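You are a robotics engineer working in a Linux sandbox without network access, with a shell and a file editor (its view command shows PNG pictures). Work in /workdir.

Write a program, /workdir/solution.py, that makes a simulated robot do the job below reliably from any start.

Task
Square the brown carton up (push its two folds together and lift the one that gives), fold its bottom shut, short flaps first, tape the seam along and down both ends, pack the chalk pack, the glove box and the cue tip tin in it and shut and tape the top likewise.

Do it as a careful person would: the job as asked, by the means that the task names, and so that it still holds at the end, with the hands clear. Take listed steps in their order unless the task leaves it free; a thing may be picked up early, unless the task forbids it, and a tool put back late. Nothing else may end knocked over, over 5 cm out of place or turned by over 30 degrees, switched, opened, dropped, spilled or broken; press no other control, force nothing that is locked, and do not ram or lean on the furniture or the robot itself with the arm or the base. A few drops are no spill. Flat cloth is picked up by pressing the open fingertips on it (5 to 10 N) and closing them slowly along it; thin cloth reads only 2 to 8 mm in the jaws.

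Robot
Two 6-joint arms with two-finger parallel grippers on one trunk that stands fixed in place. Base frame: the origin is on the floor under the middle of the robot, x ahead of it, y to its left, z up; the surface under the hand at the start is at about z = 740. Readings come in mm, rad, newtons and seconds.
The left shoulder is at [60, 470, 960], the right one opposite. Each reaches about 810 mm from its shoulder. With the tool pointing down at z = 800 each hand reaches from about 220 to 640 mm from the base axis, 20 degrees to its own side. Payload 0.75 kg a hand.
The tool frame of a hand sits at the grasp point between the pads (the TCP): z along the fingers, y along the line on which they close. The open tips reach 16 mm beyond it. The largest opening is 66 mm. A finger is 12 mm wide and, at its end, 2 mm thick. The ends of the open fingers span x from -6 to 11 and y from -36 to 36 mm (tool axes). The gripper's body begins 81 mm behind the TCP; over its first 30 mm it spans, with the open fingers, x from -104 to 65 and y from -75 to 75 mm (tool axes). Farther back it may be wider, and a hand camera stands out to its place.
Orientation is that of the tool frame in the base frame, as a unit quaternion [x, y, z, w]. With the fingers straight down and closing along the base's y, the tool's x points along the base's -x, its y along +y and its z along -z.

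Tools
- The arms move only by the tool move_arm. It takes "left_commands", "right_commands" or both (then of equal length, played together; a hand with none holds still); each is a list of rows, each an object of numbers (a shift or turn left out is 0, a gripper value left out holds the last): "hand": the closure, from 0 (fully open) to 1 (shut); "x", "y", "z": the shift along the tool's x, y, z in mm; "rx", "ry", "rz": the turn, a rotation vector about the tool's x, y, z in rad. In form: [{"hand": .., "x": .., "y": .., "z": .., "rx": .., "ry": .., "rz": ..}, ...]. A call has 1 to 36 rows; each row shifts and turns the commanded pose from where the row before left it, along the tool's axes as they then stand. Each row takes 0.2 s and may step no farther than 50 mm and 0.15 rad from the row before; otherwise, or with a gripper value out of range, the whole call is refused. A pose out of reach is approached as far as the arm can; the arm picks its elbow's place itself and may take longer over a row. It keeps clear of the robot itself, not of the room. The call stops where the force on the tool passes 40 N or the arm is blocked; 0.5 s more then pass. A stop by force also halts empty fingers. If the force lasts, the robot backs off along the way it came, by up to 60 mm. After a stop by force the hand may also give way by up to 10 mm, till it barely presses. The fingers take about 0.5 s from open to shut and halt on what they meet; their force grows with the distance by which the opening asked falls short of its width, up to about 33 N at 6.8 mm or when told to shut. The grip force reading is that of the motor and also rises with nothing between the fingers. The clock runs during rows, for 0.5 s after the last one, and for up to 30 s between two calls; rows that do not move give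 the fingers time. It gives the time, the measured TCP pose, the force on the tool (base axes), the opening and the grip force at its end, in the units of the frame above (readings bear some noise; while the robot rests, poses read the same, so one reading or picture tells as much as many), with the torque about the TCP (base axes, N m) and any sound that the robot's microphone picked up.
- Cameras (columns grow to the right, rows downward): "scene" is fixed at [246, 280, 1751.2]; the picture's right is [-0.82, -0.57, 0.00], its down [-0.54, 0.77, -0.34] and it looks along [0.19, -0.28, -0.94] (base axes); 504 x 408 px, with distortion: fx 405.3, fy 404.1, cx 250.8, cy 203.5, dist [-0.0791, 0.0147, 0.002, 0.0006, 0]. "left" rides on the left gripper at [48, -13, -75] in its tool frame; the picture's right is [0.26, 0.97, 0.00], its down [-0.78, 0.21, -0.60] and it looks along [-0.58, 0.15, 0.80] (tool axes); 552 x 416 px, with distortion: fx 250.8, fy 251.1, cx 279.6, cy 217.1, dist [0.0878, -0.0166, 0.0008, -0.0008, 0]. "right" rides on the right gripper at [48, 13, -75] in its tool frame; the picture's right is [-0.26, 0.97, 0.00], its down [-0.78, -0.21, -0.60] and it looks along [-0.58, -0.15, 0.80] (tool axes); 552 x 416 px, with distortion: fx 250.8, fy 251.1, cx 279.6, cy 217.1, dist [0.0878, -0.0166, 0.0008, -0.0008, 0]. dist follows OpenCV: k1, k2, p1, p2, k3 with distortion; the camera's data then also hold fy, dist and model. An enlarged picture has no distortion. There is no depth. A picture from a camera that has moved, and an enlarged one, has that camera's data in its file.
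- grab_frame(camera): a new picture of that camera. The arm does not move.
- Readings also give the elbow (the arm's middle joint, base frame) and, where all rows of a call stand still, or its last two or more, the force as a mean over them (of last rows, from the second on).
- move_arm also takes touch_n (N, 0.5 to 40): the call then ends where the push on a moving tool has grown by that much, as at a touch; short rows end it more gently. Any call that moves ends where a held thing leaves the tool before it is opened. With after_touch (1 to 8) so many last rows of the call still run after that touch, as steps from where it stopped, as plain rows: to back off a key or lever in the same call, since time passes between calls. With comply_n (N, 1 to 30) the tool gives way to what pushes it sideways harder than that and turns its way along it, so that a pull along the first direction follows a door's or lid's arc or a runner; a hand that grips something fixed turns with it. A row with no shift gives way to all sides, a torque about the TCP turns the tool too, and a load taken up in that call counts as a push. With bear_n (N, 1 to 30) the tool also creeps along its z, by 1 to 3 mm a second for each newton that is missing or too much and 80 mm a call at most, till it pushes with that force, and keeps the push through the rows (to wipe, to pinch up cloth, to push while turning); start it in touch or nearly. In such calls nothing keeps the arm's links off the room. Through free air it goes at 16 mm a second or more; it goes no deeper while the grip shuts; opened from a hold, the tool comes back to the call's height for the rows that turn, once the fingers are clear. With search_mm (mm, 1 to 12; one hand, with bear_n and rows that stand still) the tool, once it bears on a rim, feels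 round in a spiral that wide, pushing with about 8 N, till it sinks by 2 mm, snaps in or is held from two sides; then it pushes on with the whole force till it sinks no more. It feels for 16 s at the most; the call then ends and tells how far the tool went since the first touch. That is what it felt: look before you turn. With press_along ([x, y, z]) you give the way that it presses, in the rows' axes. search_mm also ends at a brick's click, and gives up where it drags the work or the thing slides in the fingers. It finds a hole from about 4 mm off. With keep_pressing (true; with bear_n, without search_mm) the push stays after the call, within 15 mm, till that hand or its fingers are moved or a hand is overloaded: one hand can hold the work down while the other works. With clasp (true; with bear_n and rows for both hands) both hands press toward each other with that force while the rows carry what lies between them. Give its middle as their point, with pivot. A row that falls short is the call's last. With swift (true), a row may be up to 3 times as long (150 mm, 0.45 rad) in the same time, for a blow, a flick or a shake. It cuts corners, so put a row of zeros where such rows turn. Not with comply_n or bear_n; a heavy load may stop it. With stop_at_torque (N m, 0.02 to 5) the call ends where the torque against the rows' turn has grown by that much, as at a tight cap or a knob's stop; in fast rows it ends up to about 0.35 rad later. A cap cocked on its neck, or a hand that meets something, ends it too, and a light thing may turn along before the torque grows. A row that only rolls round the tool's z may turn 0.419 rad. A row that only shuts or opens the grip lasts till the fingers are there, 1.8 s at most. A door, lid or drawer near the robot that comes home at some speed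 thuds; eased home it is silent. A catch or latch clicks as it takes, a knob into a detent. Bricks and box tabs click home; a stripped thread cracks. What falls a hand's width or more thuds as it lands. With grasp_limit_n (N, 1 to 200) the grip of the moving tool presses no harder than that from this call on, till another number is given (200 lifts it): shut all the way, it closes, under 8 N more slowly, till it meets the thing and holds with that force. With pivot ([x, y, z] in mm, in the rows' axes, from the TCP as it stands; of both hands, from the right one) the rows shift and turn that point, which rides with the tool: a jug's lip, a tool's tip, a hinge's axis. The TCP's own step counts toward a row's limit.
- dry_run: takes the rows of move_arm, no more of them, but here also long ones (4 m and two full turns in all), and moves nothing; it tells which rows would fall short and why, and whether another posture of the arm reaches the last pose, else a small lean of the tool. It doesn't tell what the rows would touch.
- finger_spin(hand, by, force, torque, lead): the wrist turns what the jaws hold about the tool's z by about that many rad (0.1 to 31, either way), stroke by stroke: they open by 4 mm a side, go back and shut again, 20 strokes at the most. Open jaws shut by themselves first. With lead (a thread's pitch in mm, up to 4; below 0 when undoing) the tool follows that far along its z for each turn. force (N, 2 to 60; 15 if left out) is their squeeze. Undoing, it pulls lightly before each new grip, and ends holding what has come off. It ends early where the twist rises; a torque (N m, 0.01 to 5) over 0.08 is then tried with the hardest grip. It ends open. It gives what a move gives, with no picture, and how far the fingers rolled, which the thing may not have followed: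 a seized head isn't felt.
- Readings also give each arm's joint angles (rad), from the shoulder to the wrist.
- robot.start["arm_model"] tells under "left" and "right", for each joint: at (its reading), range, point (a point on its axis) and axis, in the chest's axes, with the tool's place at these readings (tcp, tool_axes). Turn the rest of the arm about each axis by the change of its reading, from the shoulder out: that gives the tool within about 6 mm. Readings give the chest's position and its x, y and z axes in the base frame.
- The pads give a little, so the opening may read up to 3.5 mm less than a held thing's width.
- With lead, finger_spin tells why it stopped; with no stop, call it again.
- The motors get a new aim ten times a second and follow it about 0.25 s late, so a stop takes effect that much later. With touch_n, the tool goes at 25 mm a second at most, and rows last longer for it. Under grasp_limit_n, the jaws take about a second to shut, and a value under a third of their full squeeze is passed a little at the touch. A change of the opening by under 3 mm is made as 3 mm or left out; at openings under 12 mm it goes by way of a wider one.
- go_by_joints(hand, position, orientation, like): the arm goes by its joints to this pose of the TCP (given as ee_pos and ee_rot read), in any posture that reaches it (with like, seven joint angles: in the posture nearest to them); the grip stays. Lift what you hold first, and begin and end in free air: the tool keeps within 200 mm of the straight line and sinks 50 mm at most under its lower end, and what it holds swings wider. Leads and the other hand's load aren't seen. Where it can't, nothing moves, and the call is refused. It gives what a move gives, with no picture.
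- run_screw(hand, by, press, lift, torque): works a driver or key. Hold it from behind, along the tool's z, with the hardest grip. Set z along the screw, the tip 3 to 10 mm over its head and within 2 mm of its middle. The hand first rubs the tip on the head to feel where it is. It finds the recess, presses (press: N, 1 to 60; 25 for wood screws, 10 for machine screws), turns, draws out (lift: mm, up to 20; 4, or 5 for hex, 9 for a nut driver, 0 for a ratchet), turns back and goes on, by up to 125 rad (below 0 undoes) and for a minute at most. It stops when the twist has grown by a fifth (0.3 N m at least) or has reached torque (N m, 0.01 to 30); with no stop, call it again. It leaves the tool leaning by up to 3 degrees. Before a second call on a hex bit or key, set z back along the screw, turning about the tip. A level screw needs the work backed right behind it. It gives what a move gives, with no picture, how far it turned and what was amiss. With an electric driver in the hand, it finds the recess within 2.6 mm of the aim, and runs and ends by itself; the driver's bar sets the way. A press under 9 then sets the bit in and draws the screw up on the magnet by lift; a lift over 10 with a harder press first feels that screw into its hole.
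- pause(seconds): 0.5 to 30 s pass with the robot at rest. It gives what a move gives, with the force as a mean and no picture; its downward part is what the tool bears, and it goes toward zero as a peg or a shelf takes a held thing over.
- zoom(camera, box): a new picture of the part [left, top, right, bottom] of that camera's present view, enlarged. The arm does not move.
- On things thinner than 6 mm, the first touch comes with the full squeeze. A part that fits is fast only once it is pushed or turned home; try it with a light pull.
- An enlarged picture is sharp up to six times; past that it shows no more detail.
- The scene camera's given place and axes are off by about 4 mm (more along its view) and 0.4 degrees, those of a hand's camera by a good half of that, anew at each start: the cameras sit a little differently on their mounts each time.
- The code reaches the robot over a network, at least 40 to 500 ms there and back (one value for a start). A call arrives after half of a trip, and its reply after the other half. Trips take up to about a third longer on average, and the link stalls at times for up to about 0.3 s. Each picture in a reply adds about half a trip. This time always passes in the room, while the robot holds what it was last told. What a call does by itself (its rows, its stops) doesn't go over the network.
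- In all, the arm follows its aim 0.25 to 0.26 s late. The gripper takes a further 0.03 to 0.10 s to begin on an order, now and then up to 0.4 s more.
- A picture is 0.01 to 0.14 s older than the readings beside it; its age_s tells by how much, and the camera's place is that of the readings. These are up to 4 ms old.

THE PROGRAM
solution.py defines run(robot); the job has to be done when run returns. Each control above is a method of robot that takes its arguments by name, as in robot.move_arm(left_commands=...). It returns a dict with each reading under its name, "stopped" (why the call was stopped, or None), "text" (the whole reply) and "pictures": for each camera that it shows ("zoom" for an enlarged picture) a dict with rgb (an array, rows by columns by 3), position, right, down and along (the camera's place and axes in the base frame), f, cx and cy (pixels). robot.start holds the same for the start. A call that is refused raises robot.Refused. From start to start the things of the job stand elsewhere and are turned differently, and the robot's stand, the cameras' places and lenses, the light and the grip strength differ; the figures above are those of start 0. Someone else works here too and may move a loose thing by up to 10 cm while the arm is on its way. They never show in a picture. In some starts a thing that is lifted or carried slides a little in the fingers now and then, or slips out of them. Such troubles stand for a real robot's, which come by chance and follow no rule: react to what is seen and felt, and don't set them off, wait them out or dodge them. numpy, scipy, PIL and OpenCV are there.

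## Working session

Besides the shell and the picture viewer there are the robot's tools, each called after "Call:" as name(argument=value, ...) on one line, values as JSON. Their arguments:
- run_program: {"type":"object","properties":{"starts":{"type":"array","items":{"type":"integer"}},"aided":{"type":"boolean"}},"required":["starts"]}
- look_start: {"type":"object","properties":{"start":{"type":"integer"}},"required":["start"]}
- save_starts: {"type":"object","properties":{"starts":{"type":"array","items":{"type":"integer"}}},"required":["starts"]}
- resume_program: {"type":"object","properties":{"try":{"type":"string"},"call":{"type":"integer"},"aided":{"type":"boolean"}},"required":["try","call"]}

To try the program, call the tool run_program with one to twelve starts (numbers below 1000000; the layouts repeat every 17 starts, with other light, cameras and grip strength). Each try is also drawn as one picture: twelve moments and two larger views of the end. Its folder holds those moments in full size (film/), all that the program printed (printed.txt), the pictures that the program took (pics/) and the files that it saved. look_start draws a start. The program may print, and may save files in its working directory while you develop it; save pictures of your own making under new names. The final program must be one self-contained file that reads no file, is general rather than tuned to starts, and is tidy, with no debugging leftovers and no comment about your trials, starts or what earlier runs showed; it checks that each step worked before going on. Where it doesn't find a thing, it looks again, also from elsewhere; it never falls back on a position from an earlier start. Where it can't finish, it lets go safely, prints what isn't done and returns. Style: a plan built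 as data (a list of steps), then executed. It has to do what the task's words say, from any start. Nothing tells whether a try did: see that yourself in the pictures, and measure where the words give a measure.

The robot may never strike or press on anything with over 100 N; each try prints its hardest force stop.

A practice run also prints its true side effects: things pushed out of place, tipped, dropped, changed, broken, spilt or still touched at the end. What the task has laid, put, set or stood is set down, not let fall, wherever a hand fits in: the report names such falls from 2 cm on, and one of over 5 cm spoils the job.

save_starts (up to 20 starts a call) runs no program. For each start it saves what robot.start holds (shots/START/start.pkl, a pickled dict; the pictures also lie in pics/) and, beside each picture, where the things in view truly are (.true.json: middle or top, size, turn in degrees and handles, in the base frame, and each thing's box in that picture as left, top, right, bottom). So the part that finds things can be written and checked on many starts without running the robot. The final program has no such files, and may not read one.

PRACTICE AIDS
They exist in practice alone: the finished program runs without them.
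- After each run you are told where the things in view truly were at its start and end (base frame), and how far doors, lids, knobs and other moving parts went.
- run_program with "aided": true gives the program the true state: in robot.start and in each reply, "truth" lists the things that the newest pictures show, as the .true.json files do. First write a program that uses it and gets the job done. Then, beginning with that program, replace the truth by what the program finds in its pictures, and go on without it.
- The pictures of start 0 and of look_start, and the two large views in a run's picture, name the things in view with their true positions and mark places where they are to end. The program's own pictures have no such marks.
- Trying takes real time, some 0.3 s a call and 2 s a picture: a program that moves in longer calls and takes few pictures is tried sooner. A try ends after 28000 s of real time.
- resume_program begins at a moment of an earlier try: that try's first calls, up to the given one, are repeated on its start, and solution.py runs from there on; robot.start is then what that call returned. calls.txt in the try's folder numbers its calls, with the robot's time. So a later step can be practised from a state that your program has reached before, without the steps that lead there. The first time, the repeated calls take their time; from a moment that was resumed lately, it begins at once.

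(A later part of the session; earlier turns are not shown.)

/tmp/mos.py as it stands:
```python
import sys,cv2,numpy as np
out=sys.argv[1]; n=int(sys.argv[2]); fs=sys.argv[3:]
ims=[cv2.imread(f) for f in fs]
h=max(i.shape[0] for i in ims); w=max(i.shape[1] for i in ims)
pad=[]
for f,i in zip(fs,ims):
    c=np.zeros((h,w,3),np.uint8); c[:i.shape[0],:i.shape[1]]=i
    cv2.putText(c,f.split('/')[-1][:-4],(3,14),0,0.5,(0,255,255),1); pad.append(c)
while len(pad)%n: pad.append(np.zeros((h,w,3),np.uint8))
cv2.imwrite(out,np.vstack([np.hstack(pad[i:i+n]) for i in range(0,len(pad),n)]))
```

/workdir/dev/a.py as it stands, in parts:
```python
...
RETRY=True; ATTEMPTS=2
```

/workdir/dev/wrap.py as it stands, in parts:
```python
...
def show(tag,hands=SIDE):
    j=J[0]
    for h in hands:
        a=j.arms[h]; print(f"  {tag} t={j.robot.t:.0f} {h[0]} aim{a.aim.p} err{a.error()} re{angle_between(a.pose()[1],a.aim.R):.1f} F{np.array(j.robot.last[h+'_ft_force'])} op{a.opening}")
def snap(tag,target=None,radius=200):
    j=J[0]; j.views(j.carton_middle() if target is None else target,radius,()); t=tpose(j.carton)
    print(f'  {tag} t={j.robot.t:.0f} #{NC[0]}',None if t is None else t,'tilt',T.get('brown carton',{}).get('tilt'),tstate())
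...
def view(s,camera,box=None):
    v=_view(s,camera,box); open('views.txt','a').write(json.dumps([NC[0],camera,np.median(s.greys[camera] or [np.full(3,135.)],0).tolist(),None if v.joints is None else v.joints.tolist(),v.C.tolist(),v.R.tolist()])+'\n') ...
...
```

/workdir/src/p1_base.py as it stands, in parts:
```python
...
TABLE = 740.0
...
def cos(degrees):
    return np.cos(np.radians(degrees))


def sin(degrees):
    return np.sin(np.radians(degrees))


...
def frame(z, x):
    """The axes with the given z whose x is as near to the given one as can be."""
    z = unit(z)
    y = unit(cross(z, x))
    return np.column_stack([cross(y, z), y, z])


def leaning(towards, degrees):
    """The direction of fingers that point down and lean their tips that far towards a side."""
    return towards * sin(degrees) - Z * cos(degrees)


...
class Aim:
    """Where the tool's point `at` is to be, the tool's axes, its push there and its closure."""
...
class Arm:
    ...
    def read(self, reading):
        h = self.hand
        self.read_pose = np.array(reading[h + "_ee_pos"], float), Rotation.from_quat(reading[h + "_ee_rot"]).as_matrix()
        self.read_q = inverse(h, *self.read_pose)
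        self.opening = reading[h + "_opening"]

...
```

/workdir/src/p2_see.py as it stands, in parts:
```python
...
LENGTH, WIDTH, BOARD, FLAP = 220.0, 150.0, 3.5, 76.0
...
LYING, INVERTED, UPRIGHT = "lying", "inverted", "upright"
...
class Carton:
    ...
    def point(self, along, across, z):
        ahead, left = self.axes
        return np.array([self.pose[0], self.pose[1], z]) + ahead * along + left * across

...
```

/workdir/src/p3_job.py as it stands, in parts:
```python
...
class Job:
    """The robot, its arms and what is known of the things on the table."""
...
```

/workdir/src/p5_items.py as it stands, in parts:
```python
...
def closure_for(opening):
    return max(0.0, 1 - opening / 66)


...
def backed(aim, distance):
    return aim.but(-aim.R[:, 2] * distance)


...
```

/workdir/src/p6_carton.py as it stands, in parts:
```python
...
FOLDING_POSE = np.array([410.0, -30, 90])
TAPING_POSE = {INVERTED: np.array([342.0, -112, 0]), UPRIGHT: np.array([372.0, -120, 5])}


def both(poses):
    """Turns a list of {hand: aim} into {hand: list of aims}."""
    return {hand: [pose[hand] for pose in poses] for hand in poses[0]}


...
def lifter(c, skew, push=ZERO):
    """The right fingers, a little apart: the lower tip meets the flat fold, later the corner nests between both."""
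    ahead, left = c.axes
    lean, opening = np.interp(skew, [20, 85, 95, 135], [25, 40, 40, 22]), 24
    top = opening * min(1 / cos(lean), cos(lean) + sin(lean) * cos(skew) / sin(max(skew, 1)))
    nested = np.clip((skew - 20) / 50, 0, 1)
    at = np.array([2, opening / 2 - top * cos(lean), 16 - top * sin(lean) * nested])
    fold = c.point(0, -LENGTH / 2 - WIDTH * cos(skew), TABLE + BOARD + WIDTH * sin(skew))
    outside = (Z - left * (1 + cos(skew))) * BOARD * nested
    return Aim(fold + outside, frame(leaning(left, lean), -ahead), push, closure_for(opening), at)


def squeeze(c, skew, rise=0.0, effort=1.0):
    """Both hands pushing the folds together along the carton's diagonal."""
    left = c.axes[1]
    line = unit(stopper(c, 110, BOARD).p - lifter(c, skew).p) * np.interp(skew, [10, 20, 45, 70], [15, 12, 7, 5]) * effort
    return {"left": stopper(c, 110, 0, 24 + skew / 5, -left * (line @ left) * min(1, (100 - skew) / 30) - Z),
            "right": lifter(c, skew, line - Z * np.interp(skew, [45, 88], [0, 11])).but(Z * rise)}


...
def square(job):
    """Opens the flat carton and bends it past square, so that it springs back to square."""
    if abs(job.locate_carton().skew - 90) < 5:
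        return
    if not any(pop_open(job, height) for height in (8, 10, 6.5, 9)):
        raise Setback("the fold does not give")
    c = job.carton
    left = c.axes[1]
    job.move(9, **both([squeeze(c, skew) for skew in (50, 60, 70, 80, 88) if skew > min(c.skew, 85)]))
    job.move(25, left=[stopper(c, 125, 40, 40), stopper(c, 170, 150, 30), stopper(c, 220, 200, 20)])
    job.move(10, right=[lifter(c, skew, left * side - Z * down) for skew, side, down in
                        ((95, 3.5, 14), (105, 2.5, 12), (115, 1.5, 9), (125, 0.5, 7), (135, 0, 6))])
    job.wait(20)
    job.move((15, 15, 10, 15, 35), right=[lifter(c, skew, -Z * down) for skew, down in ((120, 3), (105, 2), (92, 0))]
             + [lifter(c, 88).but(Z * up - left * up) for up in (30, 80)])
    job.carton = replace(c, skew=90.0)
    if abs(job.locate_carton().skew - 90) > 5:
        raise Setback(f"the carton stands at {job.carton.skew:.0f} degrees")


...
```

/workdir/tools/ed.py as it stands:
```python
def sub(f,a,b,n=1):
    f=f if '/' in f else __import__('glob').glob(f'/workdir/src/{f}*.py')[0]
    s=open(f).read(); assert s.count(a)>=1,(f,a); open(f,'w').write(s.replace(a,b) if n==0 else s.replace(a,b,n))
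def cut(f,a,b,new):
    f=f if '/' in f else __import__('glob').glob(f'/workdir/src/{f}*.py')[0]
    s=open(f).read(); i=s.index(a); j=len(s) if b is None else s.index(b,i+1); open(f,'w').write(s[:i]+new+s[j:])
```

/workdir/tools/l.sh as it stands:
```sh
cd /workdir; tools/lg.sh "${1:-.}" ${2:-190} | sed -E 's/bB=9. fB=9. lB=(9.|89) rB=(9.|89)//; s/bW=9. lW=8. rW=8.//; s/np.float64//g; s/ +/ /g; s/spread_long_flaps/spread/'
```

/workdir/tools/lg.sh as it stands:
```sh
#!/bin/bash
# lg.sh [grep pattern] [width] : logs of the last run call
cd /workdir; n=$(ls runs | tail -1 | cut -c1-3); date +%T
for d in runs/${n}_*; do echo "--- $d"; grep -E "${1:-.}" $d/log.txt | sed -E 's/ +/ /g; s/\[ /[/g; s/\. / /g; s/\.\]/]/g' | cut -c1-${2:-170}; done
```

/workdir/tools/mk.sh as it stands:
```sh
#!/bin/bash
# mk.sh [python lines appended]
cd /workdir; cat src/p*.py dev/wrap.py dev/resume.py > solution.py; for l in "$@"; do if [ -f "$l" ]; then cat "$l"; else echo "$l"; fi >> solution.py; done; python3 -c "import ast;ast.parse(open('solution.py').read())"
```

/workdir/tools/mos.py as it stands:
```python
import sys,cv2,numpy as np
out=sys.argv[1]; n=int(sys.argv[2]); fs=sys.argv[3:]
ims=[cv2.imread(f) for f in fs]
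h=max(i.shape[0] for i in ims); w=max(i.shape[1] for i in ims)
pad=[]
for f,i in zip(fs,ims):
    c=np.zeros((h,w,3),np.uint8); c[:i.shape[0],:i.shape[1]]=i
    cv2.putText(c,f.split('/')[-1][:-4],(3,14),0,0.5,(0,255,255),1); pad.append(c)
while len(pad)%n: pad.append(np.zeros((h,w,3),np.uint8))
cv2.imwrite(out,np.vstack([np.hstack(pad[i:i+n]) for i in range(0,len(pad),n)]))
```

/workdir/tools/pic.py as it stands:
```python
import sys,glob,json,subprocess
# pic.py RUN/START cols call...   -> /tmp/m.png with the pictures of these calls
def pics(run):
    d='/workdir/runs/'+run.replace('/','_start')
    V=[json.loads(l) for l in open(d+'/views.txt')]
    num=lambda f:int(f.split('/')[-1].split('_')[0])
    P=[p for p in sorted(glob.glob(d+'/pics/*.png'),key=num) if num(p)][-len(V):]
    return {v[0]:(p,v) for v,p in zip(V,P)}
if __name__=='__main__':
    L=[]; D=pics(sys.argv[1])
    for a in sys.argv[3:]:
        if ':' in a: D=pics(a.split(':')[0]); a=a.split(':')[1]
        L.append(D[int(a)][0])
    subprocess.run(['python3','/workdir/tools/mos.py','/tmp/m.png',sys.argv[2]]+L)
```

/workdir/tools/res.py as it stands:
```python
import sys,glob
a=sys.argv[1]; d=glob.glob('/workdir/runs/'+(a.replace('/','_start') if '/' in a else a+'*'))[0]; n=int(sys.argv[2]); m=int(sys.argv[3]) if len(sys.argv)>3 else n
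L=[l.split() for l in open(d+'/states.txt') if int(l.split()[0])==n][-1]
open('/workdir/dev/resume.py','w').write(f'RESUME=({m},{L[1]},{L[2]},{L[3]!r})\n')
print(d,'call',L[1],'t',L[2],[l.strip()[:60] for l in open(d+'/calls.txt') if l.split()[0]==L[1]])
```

View /tmp/m.png

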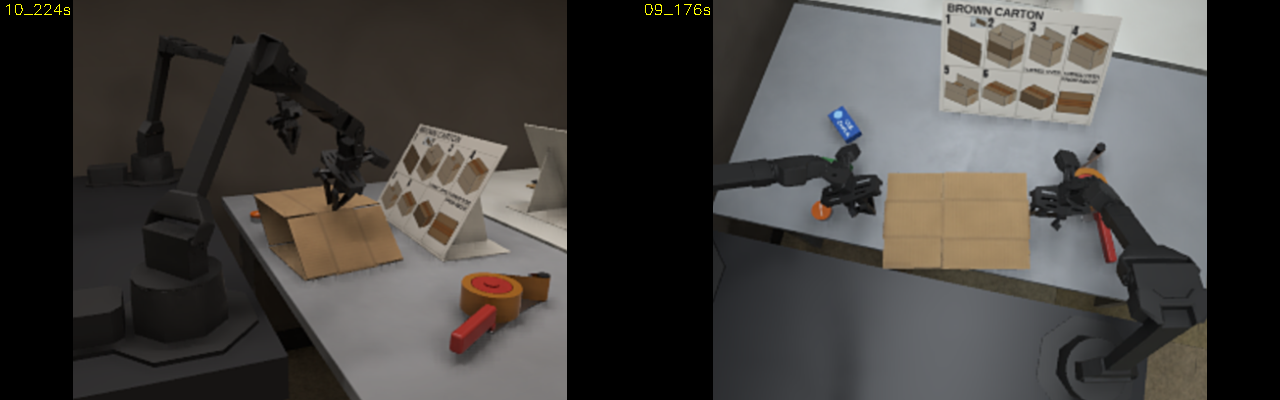

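```bash
cd /workdir && cat > dev/sq.py <<'E'
_move=Job.move; _wait=Job.wait
def dbg(s,tag):
    s.view('right'); snap(tag,s.arms['right'].aim.p,90); show(tag,['right'])
def wait(s,t):
    dbg(s,'prewait'); _wait(s,t); dbg(s,'postwait')
Job.wait=wait
def move(s,step=35,hold=0,**aims):
    if list(aims)==['right'] and isinstance(aims['right'],list) and len(aims['right'])==5:
        dbg(s,'before')
        for i,a in enumerate(aims['right']):
            _move(s,step[i] if isinstance(step,tuple) else step,right=a)
            if i in (0,2) or isinstance(step,tuple) and i<4: dbg(s,f'leg{i}')
    else: _move(s,step,hold,**aims)
Job.move=move
LAST=2; RETRY=False
E
python3 tools/res.py 079/19 2; tools/mk.sh dev/sq.py
```

```text
/workdir/runs/079_start19 call 99 t 164.1 ['99 164.7 s grab_frame']
```

Call:
resume_program(try="079_start19", call=99, aided=true)

```text
start 19: the program ran to its end; ended at 252 s after 64 calls; force stops 0; side effects: carton right is still touched; picture: runs/080_start19/film.png
truly, at the start (base frame, mm): brown carton middle [438.0, -87.0, 742.0], turned -85.0 degrees; chalk pack middle [570.0, 246.0, 753.0], turned 94.0 degrees; brown carton inside top [394.0, -91.0, 818.0], turned -85.0 degrees; glove box middle [458.0, 222.0, 756.0], turned 12.0 degrees; cue tip tin middle [424.0, 88.0, 752.0], turned 31.0 degrees; brown carton left wall middle [435.0, -52.0, 748.0], turned to 2.0 degrees (shut 90.0, open 0.0); brown carton left bottom flap middle [351.0, -60.0, 748.0], turned to 0.0 degrees (shut 90.0, open 0.0); brown carton front bottom flap middle [350.0, -95.0, 742.0], turned to 0.0 degrees (shut 90.0, open 0.0); brown carton left top flap middle [520.0, -45.0, 748.0], turned to 0.0 degrees (shut 90.0, open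 0.0); brown carton back bottom flap middle [363.0, -245.0, 751.0], turned to 0.0 degrees (shut 90.0, open 0.0); brown carton front top flap middle [527.0, -79.0, 742.0], turned to 0.0 degrees (shut 90.0, open 0.0); brown carton right bottom flap middle [370.0, -279.0, 744.0], turned to -0.0 degrees (shut 90.0, open 0.0); brown carton back wall middle [452.0, -237.0, 751.0], turned to 178.0 degrees (shut 90.0, open 0.0); brown carton right wall middle [455.0, -272.0, 744.0], turned to 2.0 degrees (shut 90.0, open 0.0); brown carton back top flap middle [540.0, -229.0, 751.0], turned to 0.0 degrees (shut 90.0, open 0.0)
truly, at the end (base frame, mm): brown carton middle [436.0, -251.0, 969.0], turned -94.0 degrees; chalk pack middle [570.0, 246.0, 753.0], turned 94.0 degrees; brown carton inside top [347.0, -250.0, 968.0], turned -94.0 degrees; glove box middle [458.0, 222.0, 756.0], turned 12.0 degrees; cue tip tin middle [338.0, 220.0, 752.0], turned 46.0 degrees; brown carton right wall middle [371.0, -244.0, 1106.0], turned to 73.8 degrees (shut 90.0, open 0.0); brown carton back wall middle [308.0, -186.0, 1024.0], turned to 106.2 degrees (shut 90.0, open 0.0); brown carton right bottom flap middle [327.0, -314.0, 1089.0], turned to 0.0 degrees (shut 90.0, open 0.0); brown carton right top flap middle [415.0, -173.0, 1122.0], turned to 0.0 degrees (shut 90.0, open 0.0); brown carton back bottom flap middle [263.0, -260.0, 1007.0], turned to 0.0 degrees (shut 90.0, open 0.0); brown carton back top flap middle [354.0, -112.0, 1042.0], turned to 0.0 degrees (shut 90.0, open 0.0); brown carton front bottom flap middle [390.0, -325.0, 952.0], turned to 0.4 degrees (shut 90.0, open 0.0); brown carton front top flap middle [481.0, -177.0, 987.0], turned to 0.5 degrees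 (shut 90.0, open 0.0); brown carton left wall middle [373.0, -194.0, 888.0], turned to 73.8 degrees (shut 90.0, open 0.0); brown carton left bottom flap middle [330.0, -264.0, 871.0], turned to 0.0 degrees (shut 90.0, open 0.0); brown carton left top flap middle [417.0, -123.0, 905.0], turned to -0.0 degrees (shut 90.0, open 0.0)
truly, parts that move: brown carton left wall turns from 90 (shut) to 0 (open) degrees: 2 at the start, 2 to 135 on the way, 73.8 at the end; brown carton left bottom flap turns from 90 (shut) to 0 (open) degrees: 0 at the start, 0 to 0 on the way, 0 at the end; brown carton front bottom flap turns from 90 (shut) to 0 (open) degrees: 0 at the start, 0 to 0.4 on the way, 0.4 at the end; brown carton left top flap turns from 90 (shut) to 0 (open) degrees: 0 at the start, 0 to 0 on the way, -0 at the end; brown carton back bottom flap turns from 90 (shut) to 0 (open) degrees: 0 at the start, 0 to 0 on the way, 0 at the end; brown carton front top flap turns from 90 (shut) to 0 (open) degrees: 0 at the start, 0 to 0.6 on the way, 0.5 at the end; brown carton right bottom flap turns from 90 (shut) to 0 (open) degrees: -0 at the start, -0 to -0 on the way, 0 at the end; brown carton back wall turns from 90 (shut) to 0 (open) degrees: 178 at the start, 45 to 178 on the way, 106.2 at the end
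```

```bash
cd /workdir && tools/l.sh . 150
```

```text
20:23:30
--- runs/080_start19
== 2 square the carton up t=165 #100
 carton #104 [440.3 -90.3 4.9 2 0 0 0 0 ] n383 s1.00 d0.7 err [2.3 -3.3 -0.1] bW=178 lW=2 rW=2
 carton #108 [511.2 -77.4 5.2 2 0 0 0 0 ] n34 s0.94 d10.0 REJECT err [73.2 9.6 0.2] bW=178 lW=2 rW=2
 carton #112 [440.3 -90.4 4.9 2 0 0 0 0 ] n385 s1.00 d0.7 err [2.3 -3.4 -0.1] bW=178 lW=2 rW=2
 before t=200 #122 [443 -92 6] tilt 0 bW=88 lW=92 rW=92
 before t=200 r aim[450.4 -208.9 896.9] err[-0.6 11.2 11.8] re1.7 F[-3.3 -2.2 16.2] op22.5
 leg0 t=201 #125 [443 -92 6] tilt 0 bW=80 lW=100 rW=100
 leg0 t=201 r aim[448.8 -190.2 896.4] err[-1.3 13 9.6] re1.9 F[-0.6 0.2 15.3] op22.5
 leg2 t=205 #129 [441 -94 6] tilt 0 bW=62 lW=118 rW=118
 leg2 t=205 r aim[444.5 -138.9 882.9] err[-3.5 10.5 5 ] re1.2 F[-3.3 0.1 6.5] op23.2
 prewait t=208 #133 [445 -98 6] tilt 0 bW=45 lW=135 rW=135
 prewait t=208 r aim[440.7 -95.4 853.1] err[0.3 0.9 6.2] re0.6 F[-7.7 -6.6 10.2] op23.9
 postwait t=230 #136 [446 -97 6] tilt 0 bW=45 lW=135 rW=135
 postwait t=230 r aim[440.7 -95.4 853.1] err[1.2 2.5 5.9] re0.6 F[-2.7 -4.6 9.7] op23.9
 before t=230 #138 [446 -97 6] tilt 0 bW=45 lW=135 rW=135
 before t=230 r aim[440.7 -95.4 853.1] err[1.2 2.5 5.9] re0.6 F[-2.7 -4.6 9.7] op23.9
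 leg0 t=233 #141 [444 -109 6] tilt 0 bW=53 lW=127 rW=127
 leg0 t=233 r aim[443.4 -127 876.9] err[-1.8 3.6 -1.3] re0.7 F[6.6 4.7 1.3] op23.9
 leg1 t=235 #144 [444 -127 6] tilt 0 bW=61 lW=119 rW=119
 leg1 t=235 r aim[446.6 -163.9 891.9] err[-2.3 3 -3 ] re0.6 F[6.3 3.6 -0.5] op23.9
 leg2 t=237 #147 [445 -144 6] tilt 0 bW=66 lW=114 rW=114
 leg2 t=237 r aim[449.5 -198.2 896.9] err[-2.5 4.4 -0.5] re1.1 F[7.2 3 -1 ] op23.9
 leg3 t=240 #150 [446 -181 6] tilt 6 bW=75 lW=105 rW=105
 leg3 t=240 r aim[453 -238.7 926.9] err[-2.8 1.7 -4.2] re1.2 F[3 1.1 -2.5] op24.2
 carton #155 [575.3 -241.9 9.6 135.4 0 0 0 0 ] n12 s0.34 d3.6 REJECT err [105.3 54.1 10.6] bW=106 lW=74 rW=74
 carton #159 [627.7 -242.5 14.8 138.1 0 0 0 0 ] n10 s0.56 d5.7 REJECT err [113.7 63.5 -6.2] bW=108 lW=72 rW=72
 carton #163 [532.9 -351.8 44.2 71.9 0 0 0 0 ] n41 s0.51 d3.5 REJECT err [96.9 -99.8 49.2] bW=106 lW=74 rW=74
square <locate_carton 
EXC <run_path>.Setback: the carton is not to be seen as it should be
```

```bash
cd /workdir && python3 tools/pic.py 080/19 4 122 129 133 141 121 128 132 140
```

```text
(no output)
```

View /tmp/m.png

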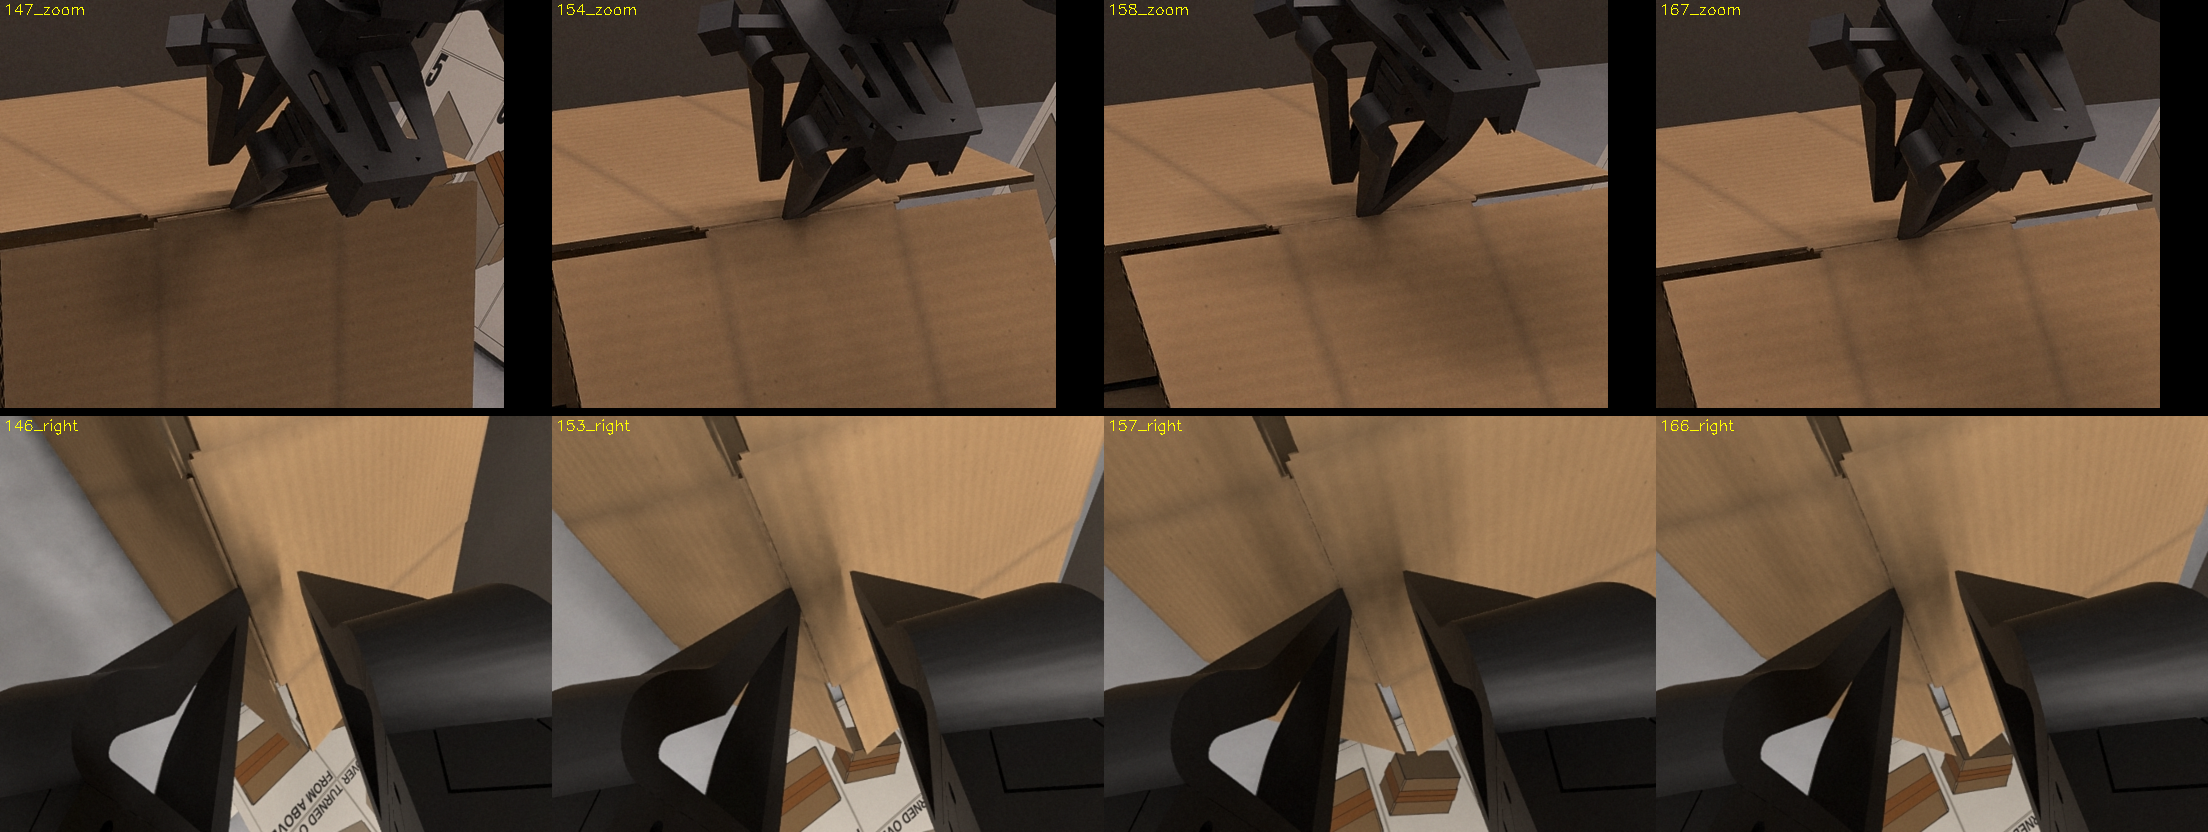

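```bash
cd /workdir && sed -n '/^== 6 /,/^== 8/p' runs/079_start13/log.txt | cut -c1-130 | head -22; sed -n '207,215p' runs/079_start13/calls.txt | tr '\n' ';'; grep -E "^#2(0|1)" runs/079_start13/texts.txt | cut -c1-300; python3 tools/pic.py 079/13 3 182 215 221 224 226 227
```

```text
== 6 tape the bottom t=348 #176
  carton #179 [ 342.4 -113.1    0.3   92.1   53.2   87.9   51.6   88. ] n168 s0.99 d1.4  err [ 1.7 -2.8 -0.7]  bB=53 fB=53 lB=90 r
  tape gun #182 [ 480.4 -466.4    5.5] n206 s0.82 d1.4 err [-3.6 -3.4  0.5] 
  tape gun #185 [ 479.3 -467.4    5.4] n165 s0.77 d0.9 err [-4.7 -4.4  0.4] 
  carton #196 [ 341.9 -112.3    0.4   92.1   52.    87.9   51.3   88. ] n130 s1.00 d0.8  err [ 1.2 -2.  -0.6]  bB=53 fB=53 lB=90 r
  mount droop 81 n30 s0.79 d1.0 op 21.8
  roll (134, -40, 15) [-4.1 -1.  -3.8] [-2.4  0.4 -2.1] 21.8
  SOUND heard 405.5 rip, rip, rip, rip
  roll (65, 12, 38) [-5.  -2.5 -3.2] [-2.3 -0.2 -2.3] 22.8
  SOUND heard 418.2 rip, rip, rip
  roll (-70, 12, 44) [-2.5 -3.4 -3.6] [ 0.9  0.9 -2.5] 22.8
  SOUND heard 422.4 rip
  SOUND heard 429.3 rip, rip
  roll (-126, -44, 55) [-0.2 -1.7 -1.1] [0.8 0.5 1.2] 23.1
  SOUND heard 433.4 snap
  roll (-126, -44, 33) [-4.6  0.5  1.7] [0.5 0.6 1.1] 23.1
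  roll (-155, 30, 40) [ 1.4 -5.3 -1.5] [0.4 1.  1.3] 22.8
== 7 put the tape gun back t=444 #209
  SOUND heard 448.1 thud
  STOP 448.1 stopped in row 16 (right hand): the held thing left the tool; the commanded pose is now the measured one
Setback while trying to put the tape gun back: a move was stopped: stopped in row 16 (right hand): the held thing left the tool; t
  tape gun #215 None n0 s0.00 d10.0 err None [426.0, -540.0, 767.0]
207 436.2 s move_arm;208 440.2 s move_arm;209 443.6 s move_arm;210 448.1 s move_arm;211 451.4 s move_arm;212 453.0 s move_arm;213 455.0 s move_arm;214 455.3 s zoom;215 455.8 s grab_frame;grep: runs/079_start13/texts.txt: No such file or directory
```

View /tmp/m.png

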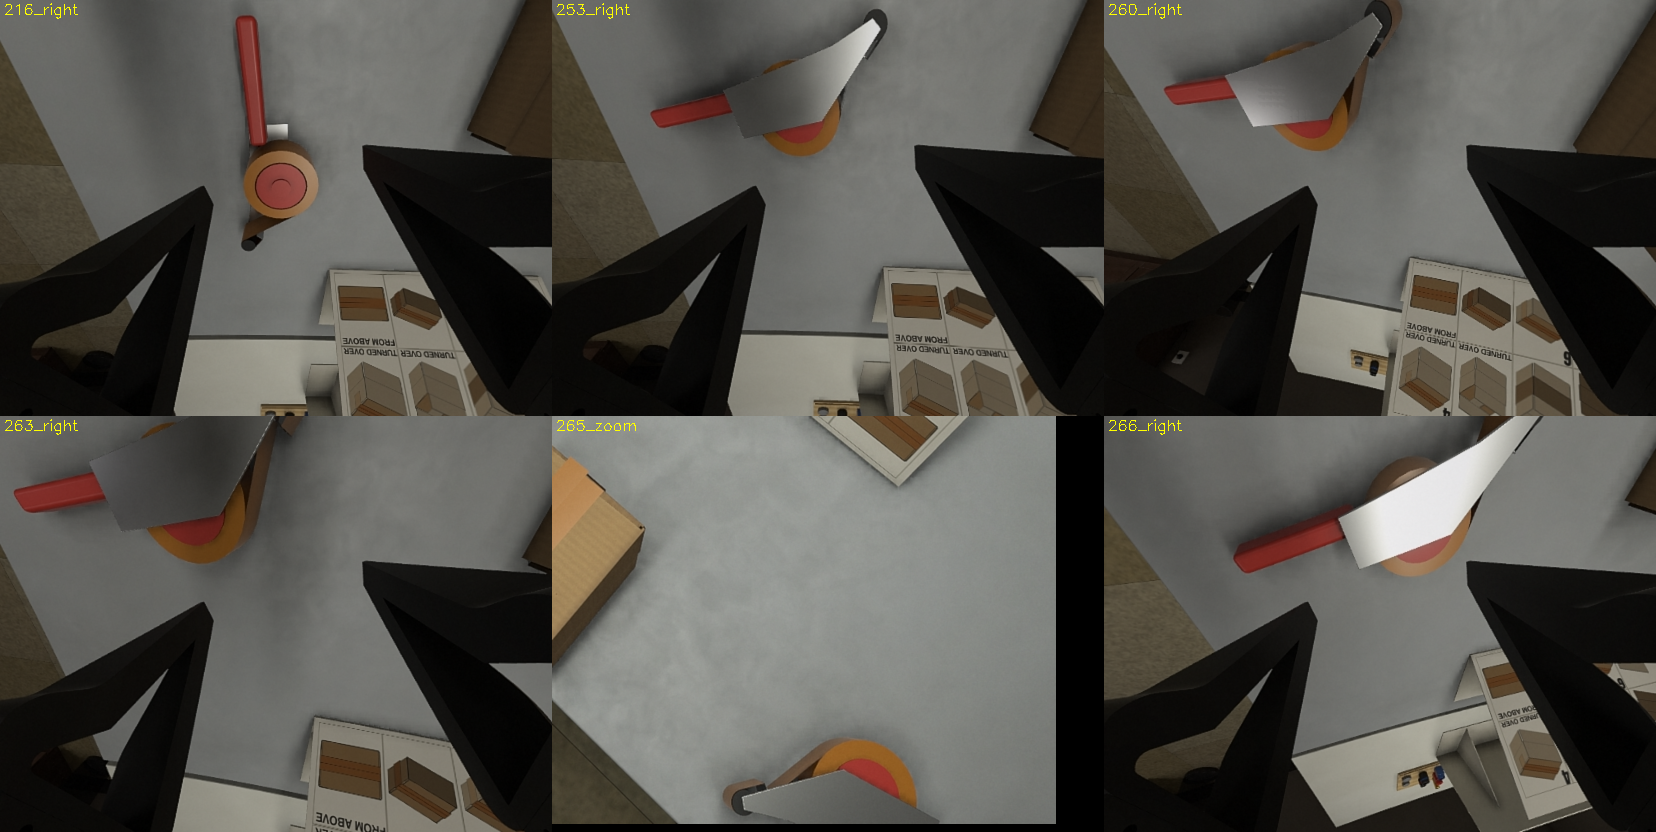

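```bash
cd /workdir && python3 - <<'E'
exec(open('tools/ed.py').read())
sub('p6','''def squeeze(''','''def presser(c, skew, lean, opening, side, down):
    """The right hand's upper fingertip on the uppermost wall, the other clear of the corner, which would pinch it."""
    ahead, left = c.axes
    p = c.point(0, 22 - LENGTH / 2 - WIDTH * cos(skew), TABLE + 2 * BOARD + WIDTH * sin(skew))
    return Aim(p, frame(leaning(left, lean), -ahead), left * side - Z * down, closure_for(opening), np.array([2, opening / 2, 16]))


def squeeze(''')
cut('p6','''    job.move(10, right=[lifter(c, skew, left * side''','''    job.carton = replace(c, skew=90.0)''','''    job.move(10, right=[lifter(c, 96, left * 3.5 - Z * 14)] + [presser(c, *stage) for stage in BENDING_PAST_SQUARE])
    job.wait(20)
    job.move((15, 15, 10, 25), right=[presser(c, *stage) for stage in BACK_TO_SQUARE] + [backed(presser(c, 90, 20, 46, 0, 0), 90)])
''')
sub('p6','''TAPING_POSE = {INVERTED: np.array([342.0, -112, 0]), UPRIGHT: np.array([372.0, -120, 5])}
''','''TAPING_POSE = {INVERTED: np.array([342.0, -112, 0]), UPRIGHT: np.array([372.0, -120, 5])}

# The carton's skew, the fingers' lean and opening, their push sideways and down.
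BENDING_PAST_SQUARE = ((98, -10, 24, 3, 14), (100, -10, 35, 3, 14), (102, -10, 46, 3, 13), (112, 8, 46, 1.5, 10),
                       (124, 18, 46, 0.5, 7), (135, 20, 46, 0, 6))
BACK_TO_SQUARE = ((120, 20, 46, 0, 3), (105, 20, 46, 0, 2), (92, 20, 46, 0, 0))
''')
sub('p6','lean, opening = np.interp(skew, [20, 85, 95, 135], [25, 40, 40, 22]), 24','lean, opening = np.interp(skew, [20, 85], [25, 40]), 24')
E
cat > dev/sq.py <<'E'
_move=Job.move; _wait=Job.wait
def dbg(s,tag):
    snap(tag,s.arms['right'].aim.p,90); show(tag,['right'])
def move(s,step=35,hold=0,**aims):
    if list(aims)==['right'] and isinstance(aims['right'],list) and len(aims['right']) in (7,4):
        for i,a in enumerate(aims['right']):
            _move(s,step[i] if isinstance(step,tuple) else step,right=a)
            dbg(s,f'leg{i}')
    else: _move(s,step,hold,**aims)
Job.move=move
LAST=2; RETRY=False
E
tools/mk.sh dev/sq.py
```

```text
(no output)
```

Call:
resume_program(try="079_start19", call=99, aided=true)

```text
start 19: the program ran to its end; ended at 245 s after 48 calls; force stops 0; side effects: none; picture: runs/081_start19/film.png
truly, at the start (base frame, mm): brown carton middle [438.0, -87.0, 742.0], turned -85.0 degrees; chalk pack middle [570.0, 246.0, 753.0], turned 94.0 degrees; brown carton inside top [394.0, -91.0, 818.0], turned -85.0 degrees; glove box middle [458.0, 222.0, 756.0], turned 12.0 degrees; cue tip tin middle [424.0, 88.0, 752.0], turned 31.0 degrees; brown carton left wall middle [435.0, -52.0, 748.0], turned to 2.0 degrees (shut 90.0, open 0.0); brown carton left bottom flap middle [351.0, -60.0, 748.0], turned to 0.0 degrees (shut 90.0, open 0.0); brown carton front bottom flap middle [350.0, -95.0, 742.0], turned to 0.0 degrees (shut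 90.0, open 0.0); brown carton left top flap middle [520.0, -45.0, 748.0], turned to 0.0 degrees (shut 90.0, open 0.0); brown carton back bottom flap middle [363.0, -245.0, 751.0], turned to 0.0 degrees (shut 90.0, open 0.0); brown carton front top flap middle [527.0, -79.0, 742.0], turned to 0.0 degrees (shut 90.0, open 0.0); brown carton right bottom flap middle [370.0, -279.0, 744.0], turned to -0.0 degrees (shut 90.0, open 0.0); brown carton back wall middle [452.0, -237.0, 751.0], turned to 178.0 degrees (shut 90.0, open 0.0); brown carton right wall middle [455.0, -272.0, 744.0], turned to 2.0 degrees (shut 90.0, open 0.0); brown carton back top flap middle [540.0, -229.0, 751.0], turned to 0.0 degrees (shut 90.0, open 0.0)
truly, at the end (base frame, mm): brown carton middle [442.0, -96.0, 742.0], turned -84.0 degrees; chalk pack middle [570.0, 246.0, 753.0], turned 94.0 degrees; glove box middle [458.0, 222.0, 756.0], turned 12.0 degrees; cue tip tin middle [338.0, 220.0, 752.0], turned 46.0 degrees; brown carton back bottom flap middle [352.0, -97.0, 895.0], turned to 0.0 degrees (shut 90.0, open 0.0); brown carton right bottom flap middle [368.0, -212.0, 818.0], turned to 0.0 degrees (shut 90.0, open 0.0); brown carton back wall middle [441.0, -88.0, 895.0], turned to 87.0 degrees (shut 90.0, open 0.0); brown carton right wall middle [453.0, -203.0, 819.0], turned to 93.0 degrees (shut 90.0, open 0.0); brown carton left bottom flap middle [345.0, 10.0, 818.0], turned to -0.0 degrees (shut 90.0, open 0.0); brown carton back top flap middle [529.0, -79.0, 895.0], turned to 0.0 degrees (shut 90.0, open 0.0); brown carton left wall middle [430.0, 19.0, 818.0], turned to 93.0 degrees (shut 90.0, open 0.0); brown carton right top flap middle [537.0, -194.0, 818.0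], turned to 0.0 degrees (shut 90.0, open 0.0); brown carton left top flap middle [514.0, 28.0, 818.0], turned to -0.0 degrees (shut 90.0, open 0.0); brown carton front bottom flap middle [353.0, -105.0, 742.0], turned to 0.5 degrees (shut 90.0, open 0.0)
truly, parts that move: brown carton left wall turns from 90 (shut) to 0 (open) degrees: 2 at the start, 2 to 135 on the way, 93 at the end; brown carton left bottom flap turns from 90 (shut) to 0 (open) degrees: 0 at the start, 0 to 0 on the way, -0 at the end; brown carton front bottom flap turns from 90 (shut) to 0 (open) degrees: 0 at the start, 0 to 0.5 on the way, 0.5 at the end; brown carton left top flap turns from 90 (shut) to 0 (open) degrees: 0 at the start, 0 to 0 on the way, -0 at the end; brown carton back bottom flap turns from 90 (shut) to 0 (open) degrees: 0 at the start, 0 to 0 on the way, 0 at the end; brown carton front top flap turns from 90 (shut) to 0 (open) degrees: 0 at the start, 0 to 0.1 on the way, 0.1 at the end; brown carton right bottom flap turns from 90 (shut) to 0 (open) degrees: -0 at the start, -0 to -0 on the way, 0 at the end; brown carton back wall turns from 90 (shut) to 0 (open) degrees: 178 at the start, 45 to 178 on the way, 87 at the end
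```

```bash
cd /workdir && tools/l.sh . 150 | tail -25; python3 tools/pic.py $(ls runs | tail -1 | sed 's/_start/\//') 3 $(grep -oE "leg[0-9] t=[0-9]+ #[0-9]+" runs/$(ls runs | tail -1)/log.txt | sed 's/.*#//' | sed -n '1p;2p;4p;5p;7p;10p')
```

```text
 carton #112 [440.4 -90.4 4.9 2 0 0 0 0 ] n387 s1.00 d0.7 err [2.4 -3.4 -0.1] bW=178 lW=2 rW=2
 leg0 t=200 #122 [444 -92 6] tilt 0 bW=79 lW=101 rW=101
 leg0 t=200 r aim[448.7 -187.5 896.2] err[-1.5 12.7 9.4] re2.1 F[-0.2 0.2 14.6] op22.5
 leg1 t=203 #124 [444 -92 6] tilt 0 bW=79 lW=101 rW=101
 leg1 t=203 r aim[446.2 -157.2 895.5] err[-1.8 8 -1.7] re1.1 F[-3.4 -4.2 7 ] op24.4
 leg2 t=205 #126 [444 -93 6] tilt 0 bW=77 lW=103 rW=103
 leg2 t=205 r aim[445.7 -152.1 894.7] err[-1.9 7.6 -1.9] re0.9 F[-0.1 -1.6 5.7] op35.2
 leg3 t=206 #128 [443 -92 6] tilt 0 bW=75 lW=105 rW=105
 leg3 t=206 r aim[445.3 -147 893.7] err[-2.4 7.5 -2.2] re0.9 F[4 2.8 5.8] op46.0
 leg4 t=208 #130 [443 -93 6] tilt 0 bW=66 lW=114 rW=114
 leg4 t=208 r aim[443.2 -122.1 886.1] err[-3 3.8 -2.9] re0.5 F[6.3 5.6 3.2] op46.2
 leg5 t=210 #132 [443 -93 6] tilt 0 bW=55 lW=125 rW=125
 leg5 t=210 r aim[440.8 -94.5 871.4] err[-3.3 1.6 -2.8] re0.6 F[0.3 2.3 4.4] op46.5
 leg6 t=212 #134 [445 -90 6] tilt 0 bW=45 lW=135 rW=135
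 leg6 t=212 r aim[438.9 -72.4 853.1] err[-1.7 1.6 -0.6] re0.4 F[-6.3 -5.8 4.8] op46.2
 leg0 t=234 #137 [442 -96 6] tilt 0 bW=56 lW=124 rW=124
 leg0 t=234 r aim[441.5 -103.3 876.9] err[-4.4 1.3 -5.5] re1.1 F[6.3 5 -0.6] op46.2
 leg1 t=236 #139 [442 -96 6] tilt 0 bW=71 lW=109 rW=109
 leg1 t=236 r aim[444.6 -139.4 891.9] err[-3.4 2.2 -3.2] re1.0 F[6.5 4.3 -0.5] op46.2
 leg2 t=238 #141 [442 -96 6] tilt 0 bW=84 lW=96 rW=96
 leg2 t=238 r aim[447.5 -172.8 896.9] err[-2.3 2.7 -1.1] re1.1 F[7.3 4 0.1] op46.2
 leg3 t=240 #143 [442 -96 6] tilt 0 bW=87 lW=93 rW=93
 leg3 t=240 r aim[450.6 -208.7 981.6] err[-2.3 -0.3 -3.9] re1.2 F[0.4 0.9 -3.6] op46.0
 carton #147 [441.4 -97.7 6.1 92.5 0 0 0 0 ] n350 s0.99 d1.0 err [-0.6 -1.7 0.1] bW=87 lW=93 rW=93
== end t=243 #147
```

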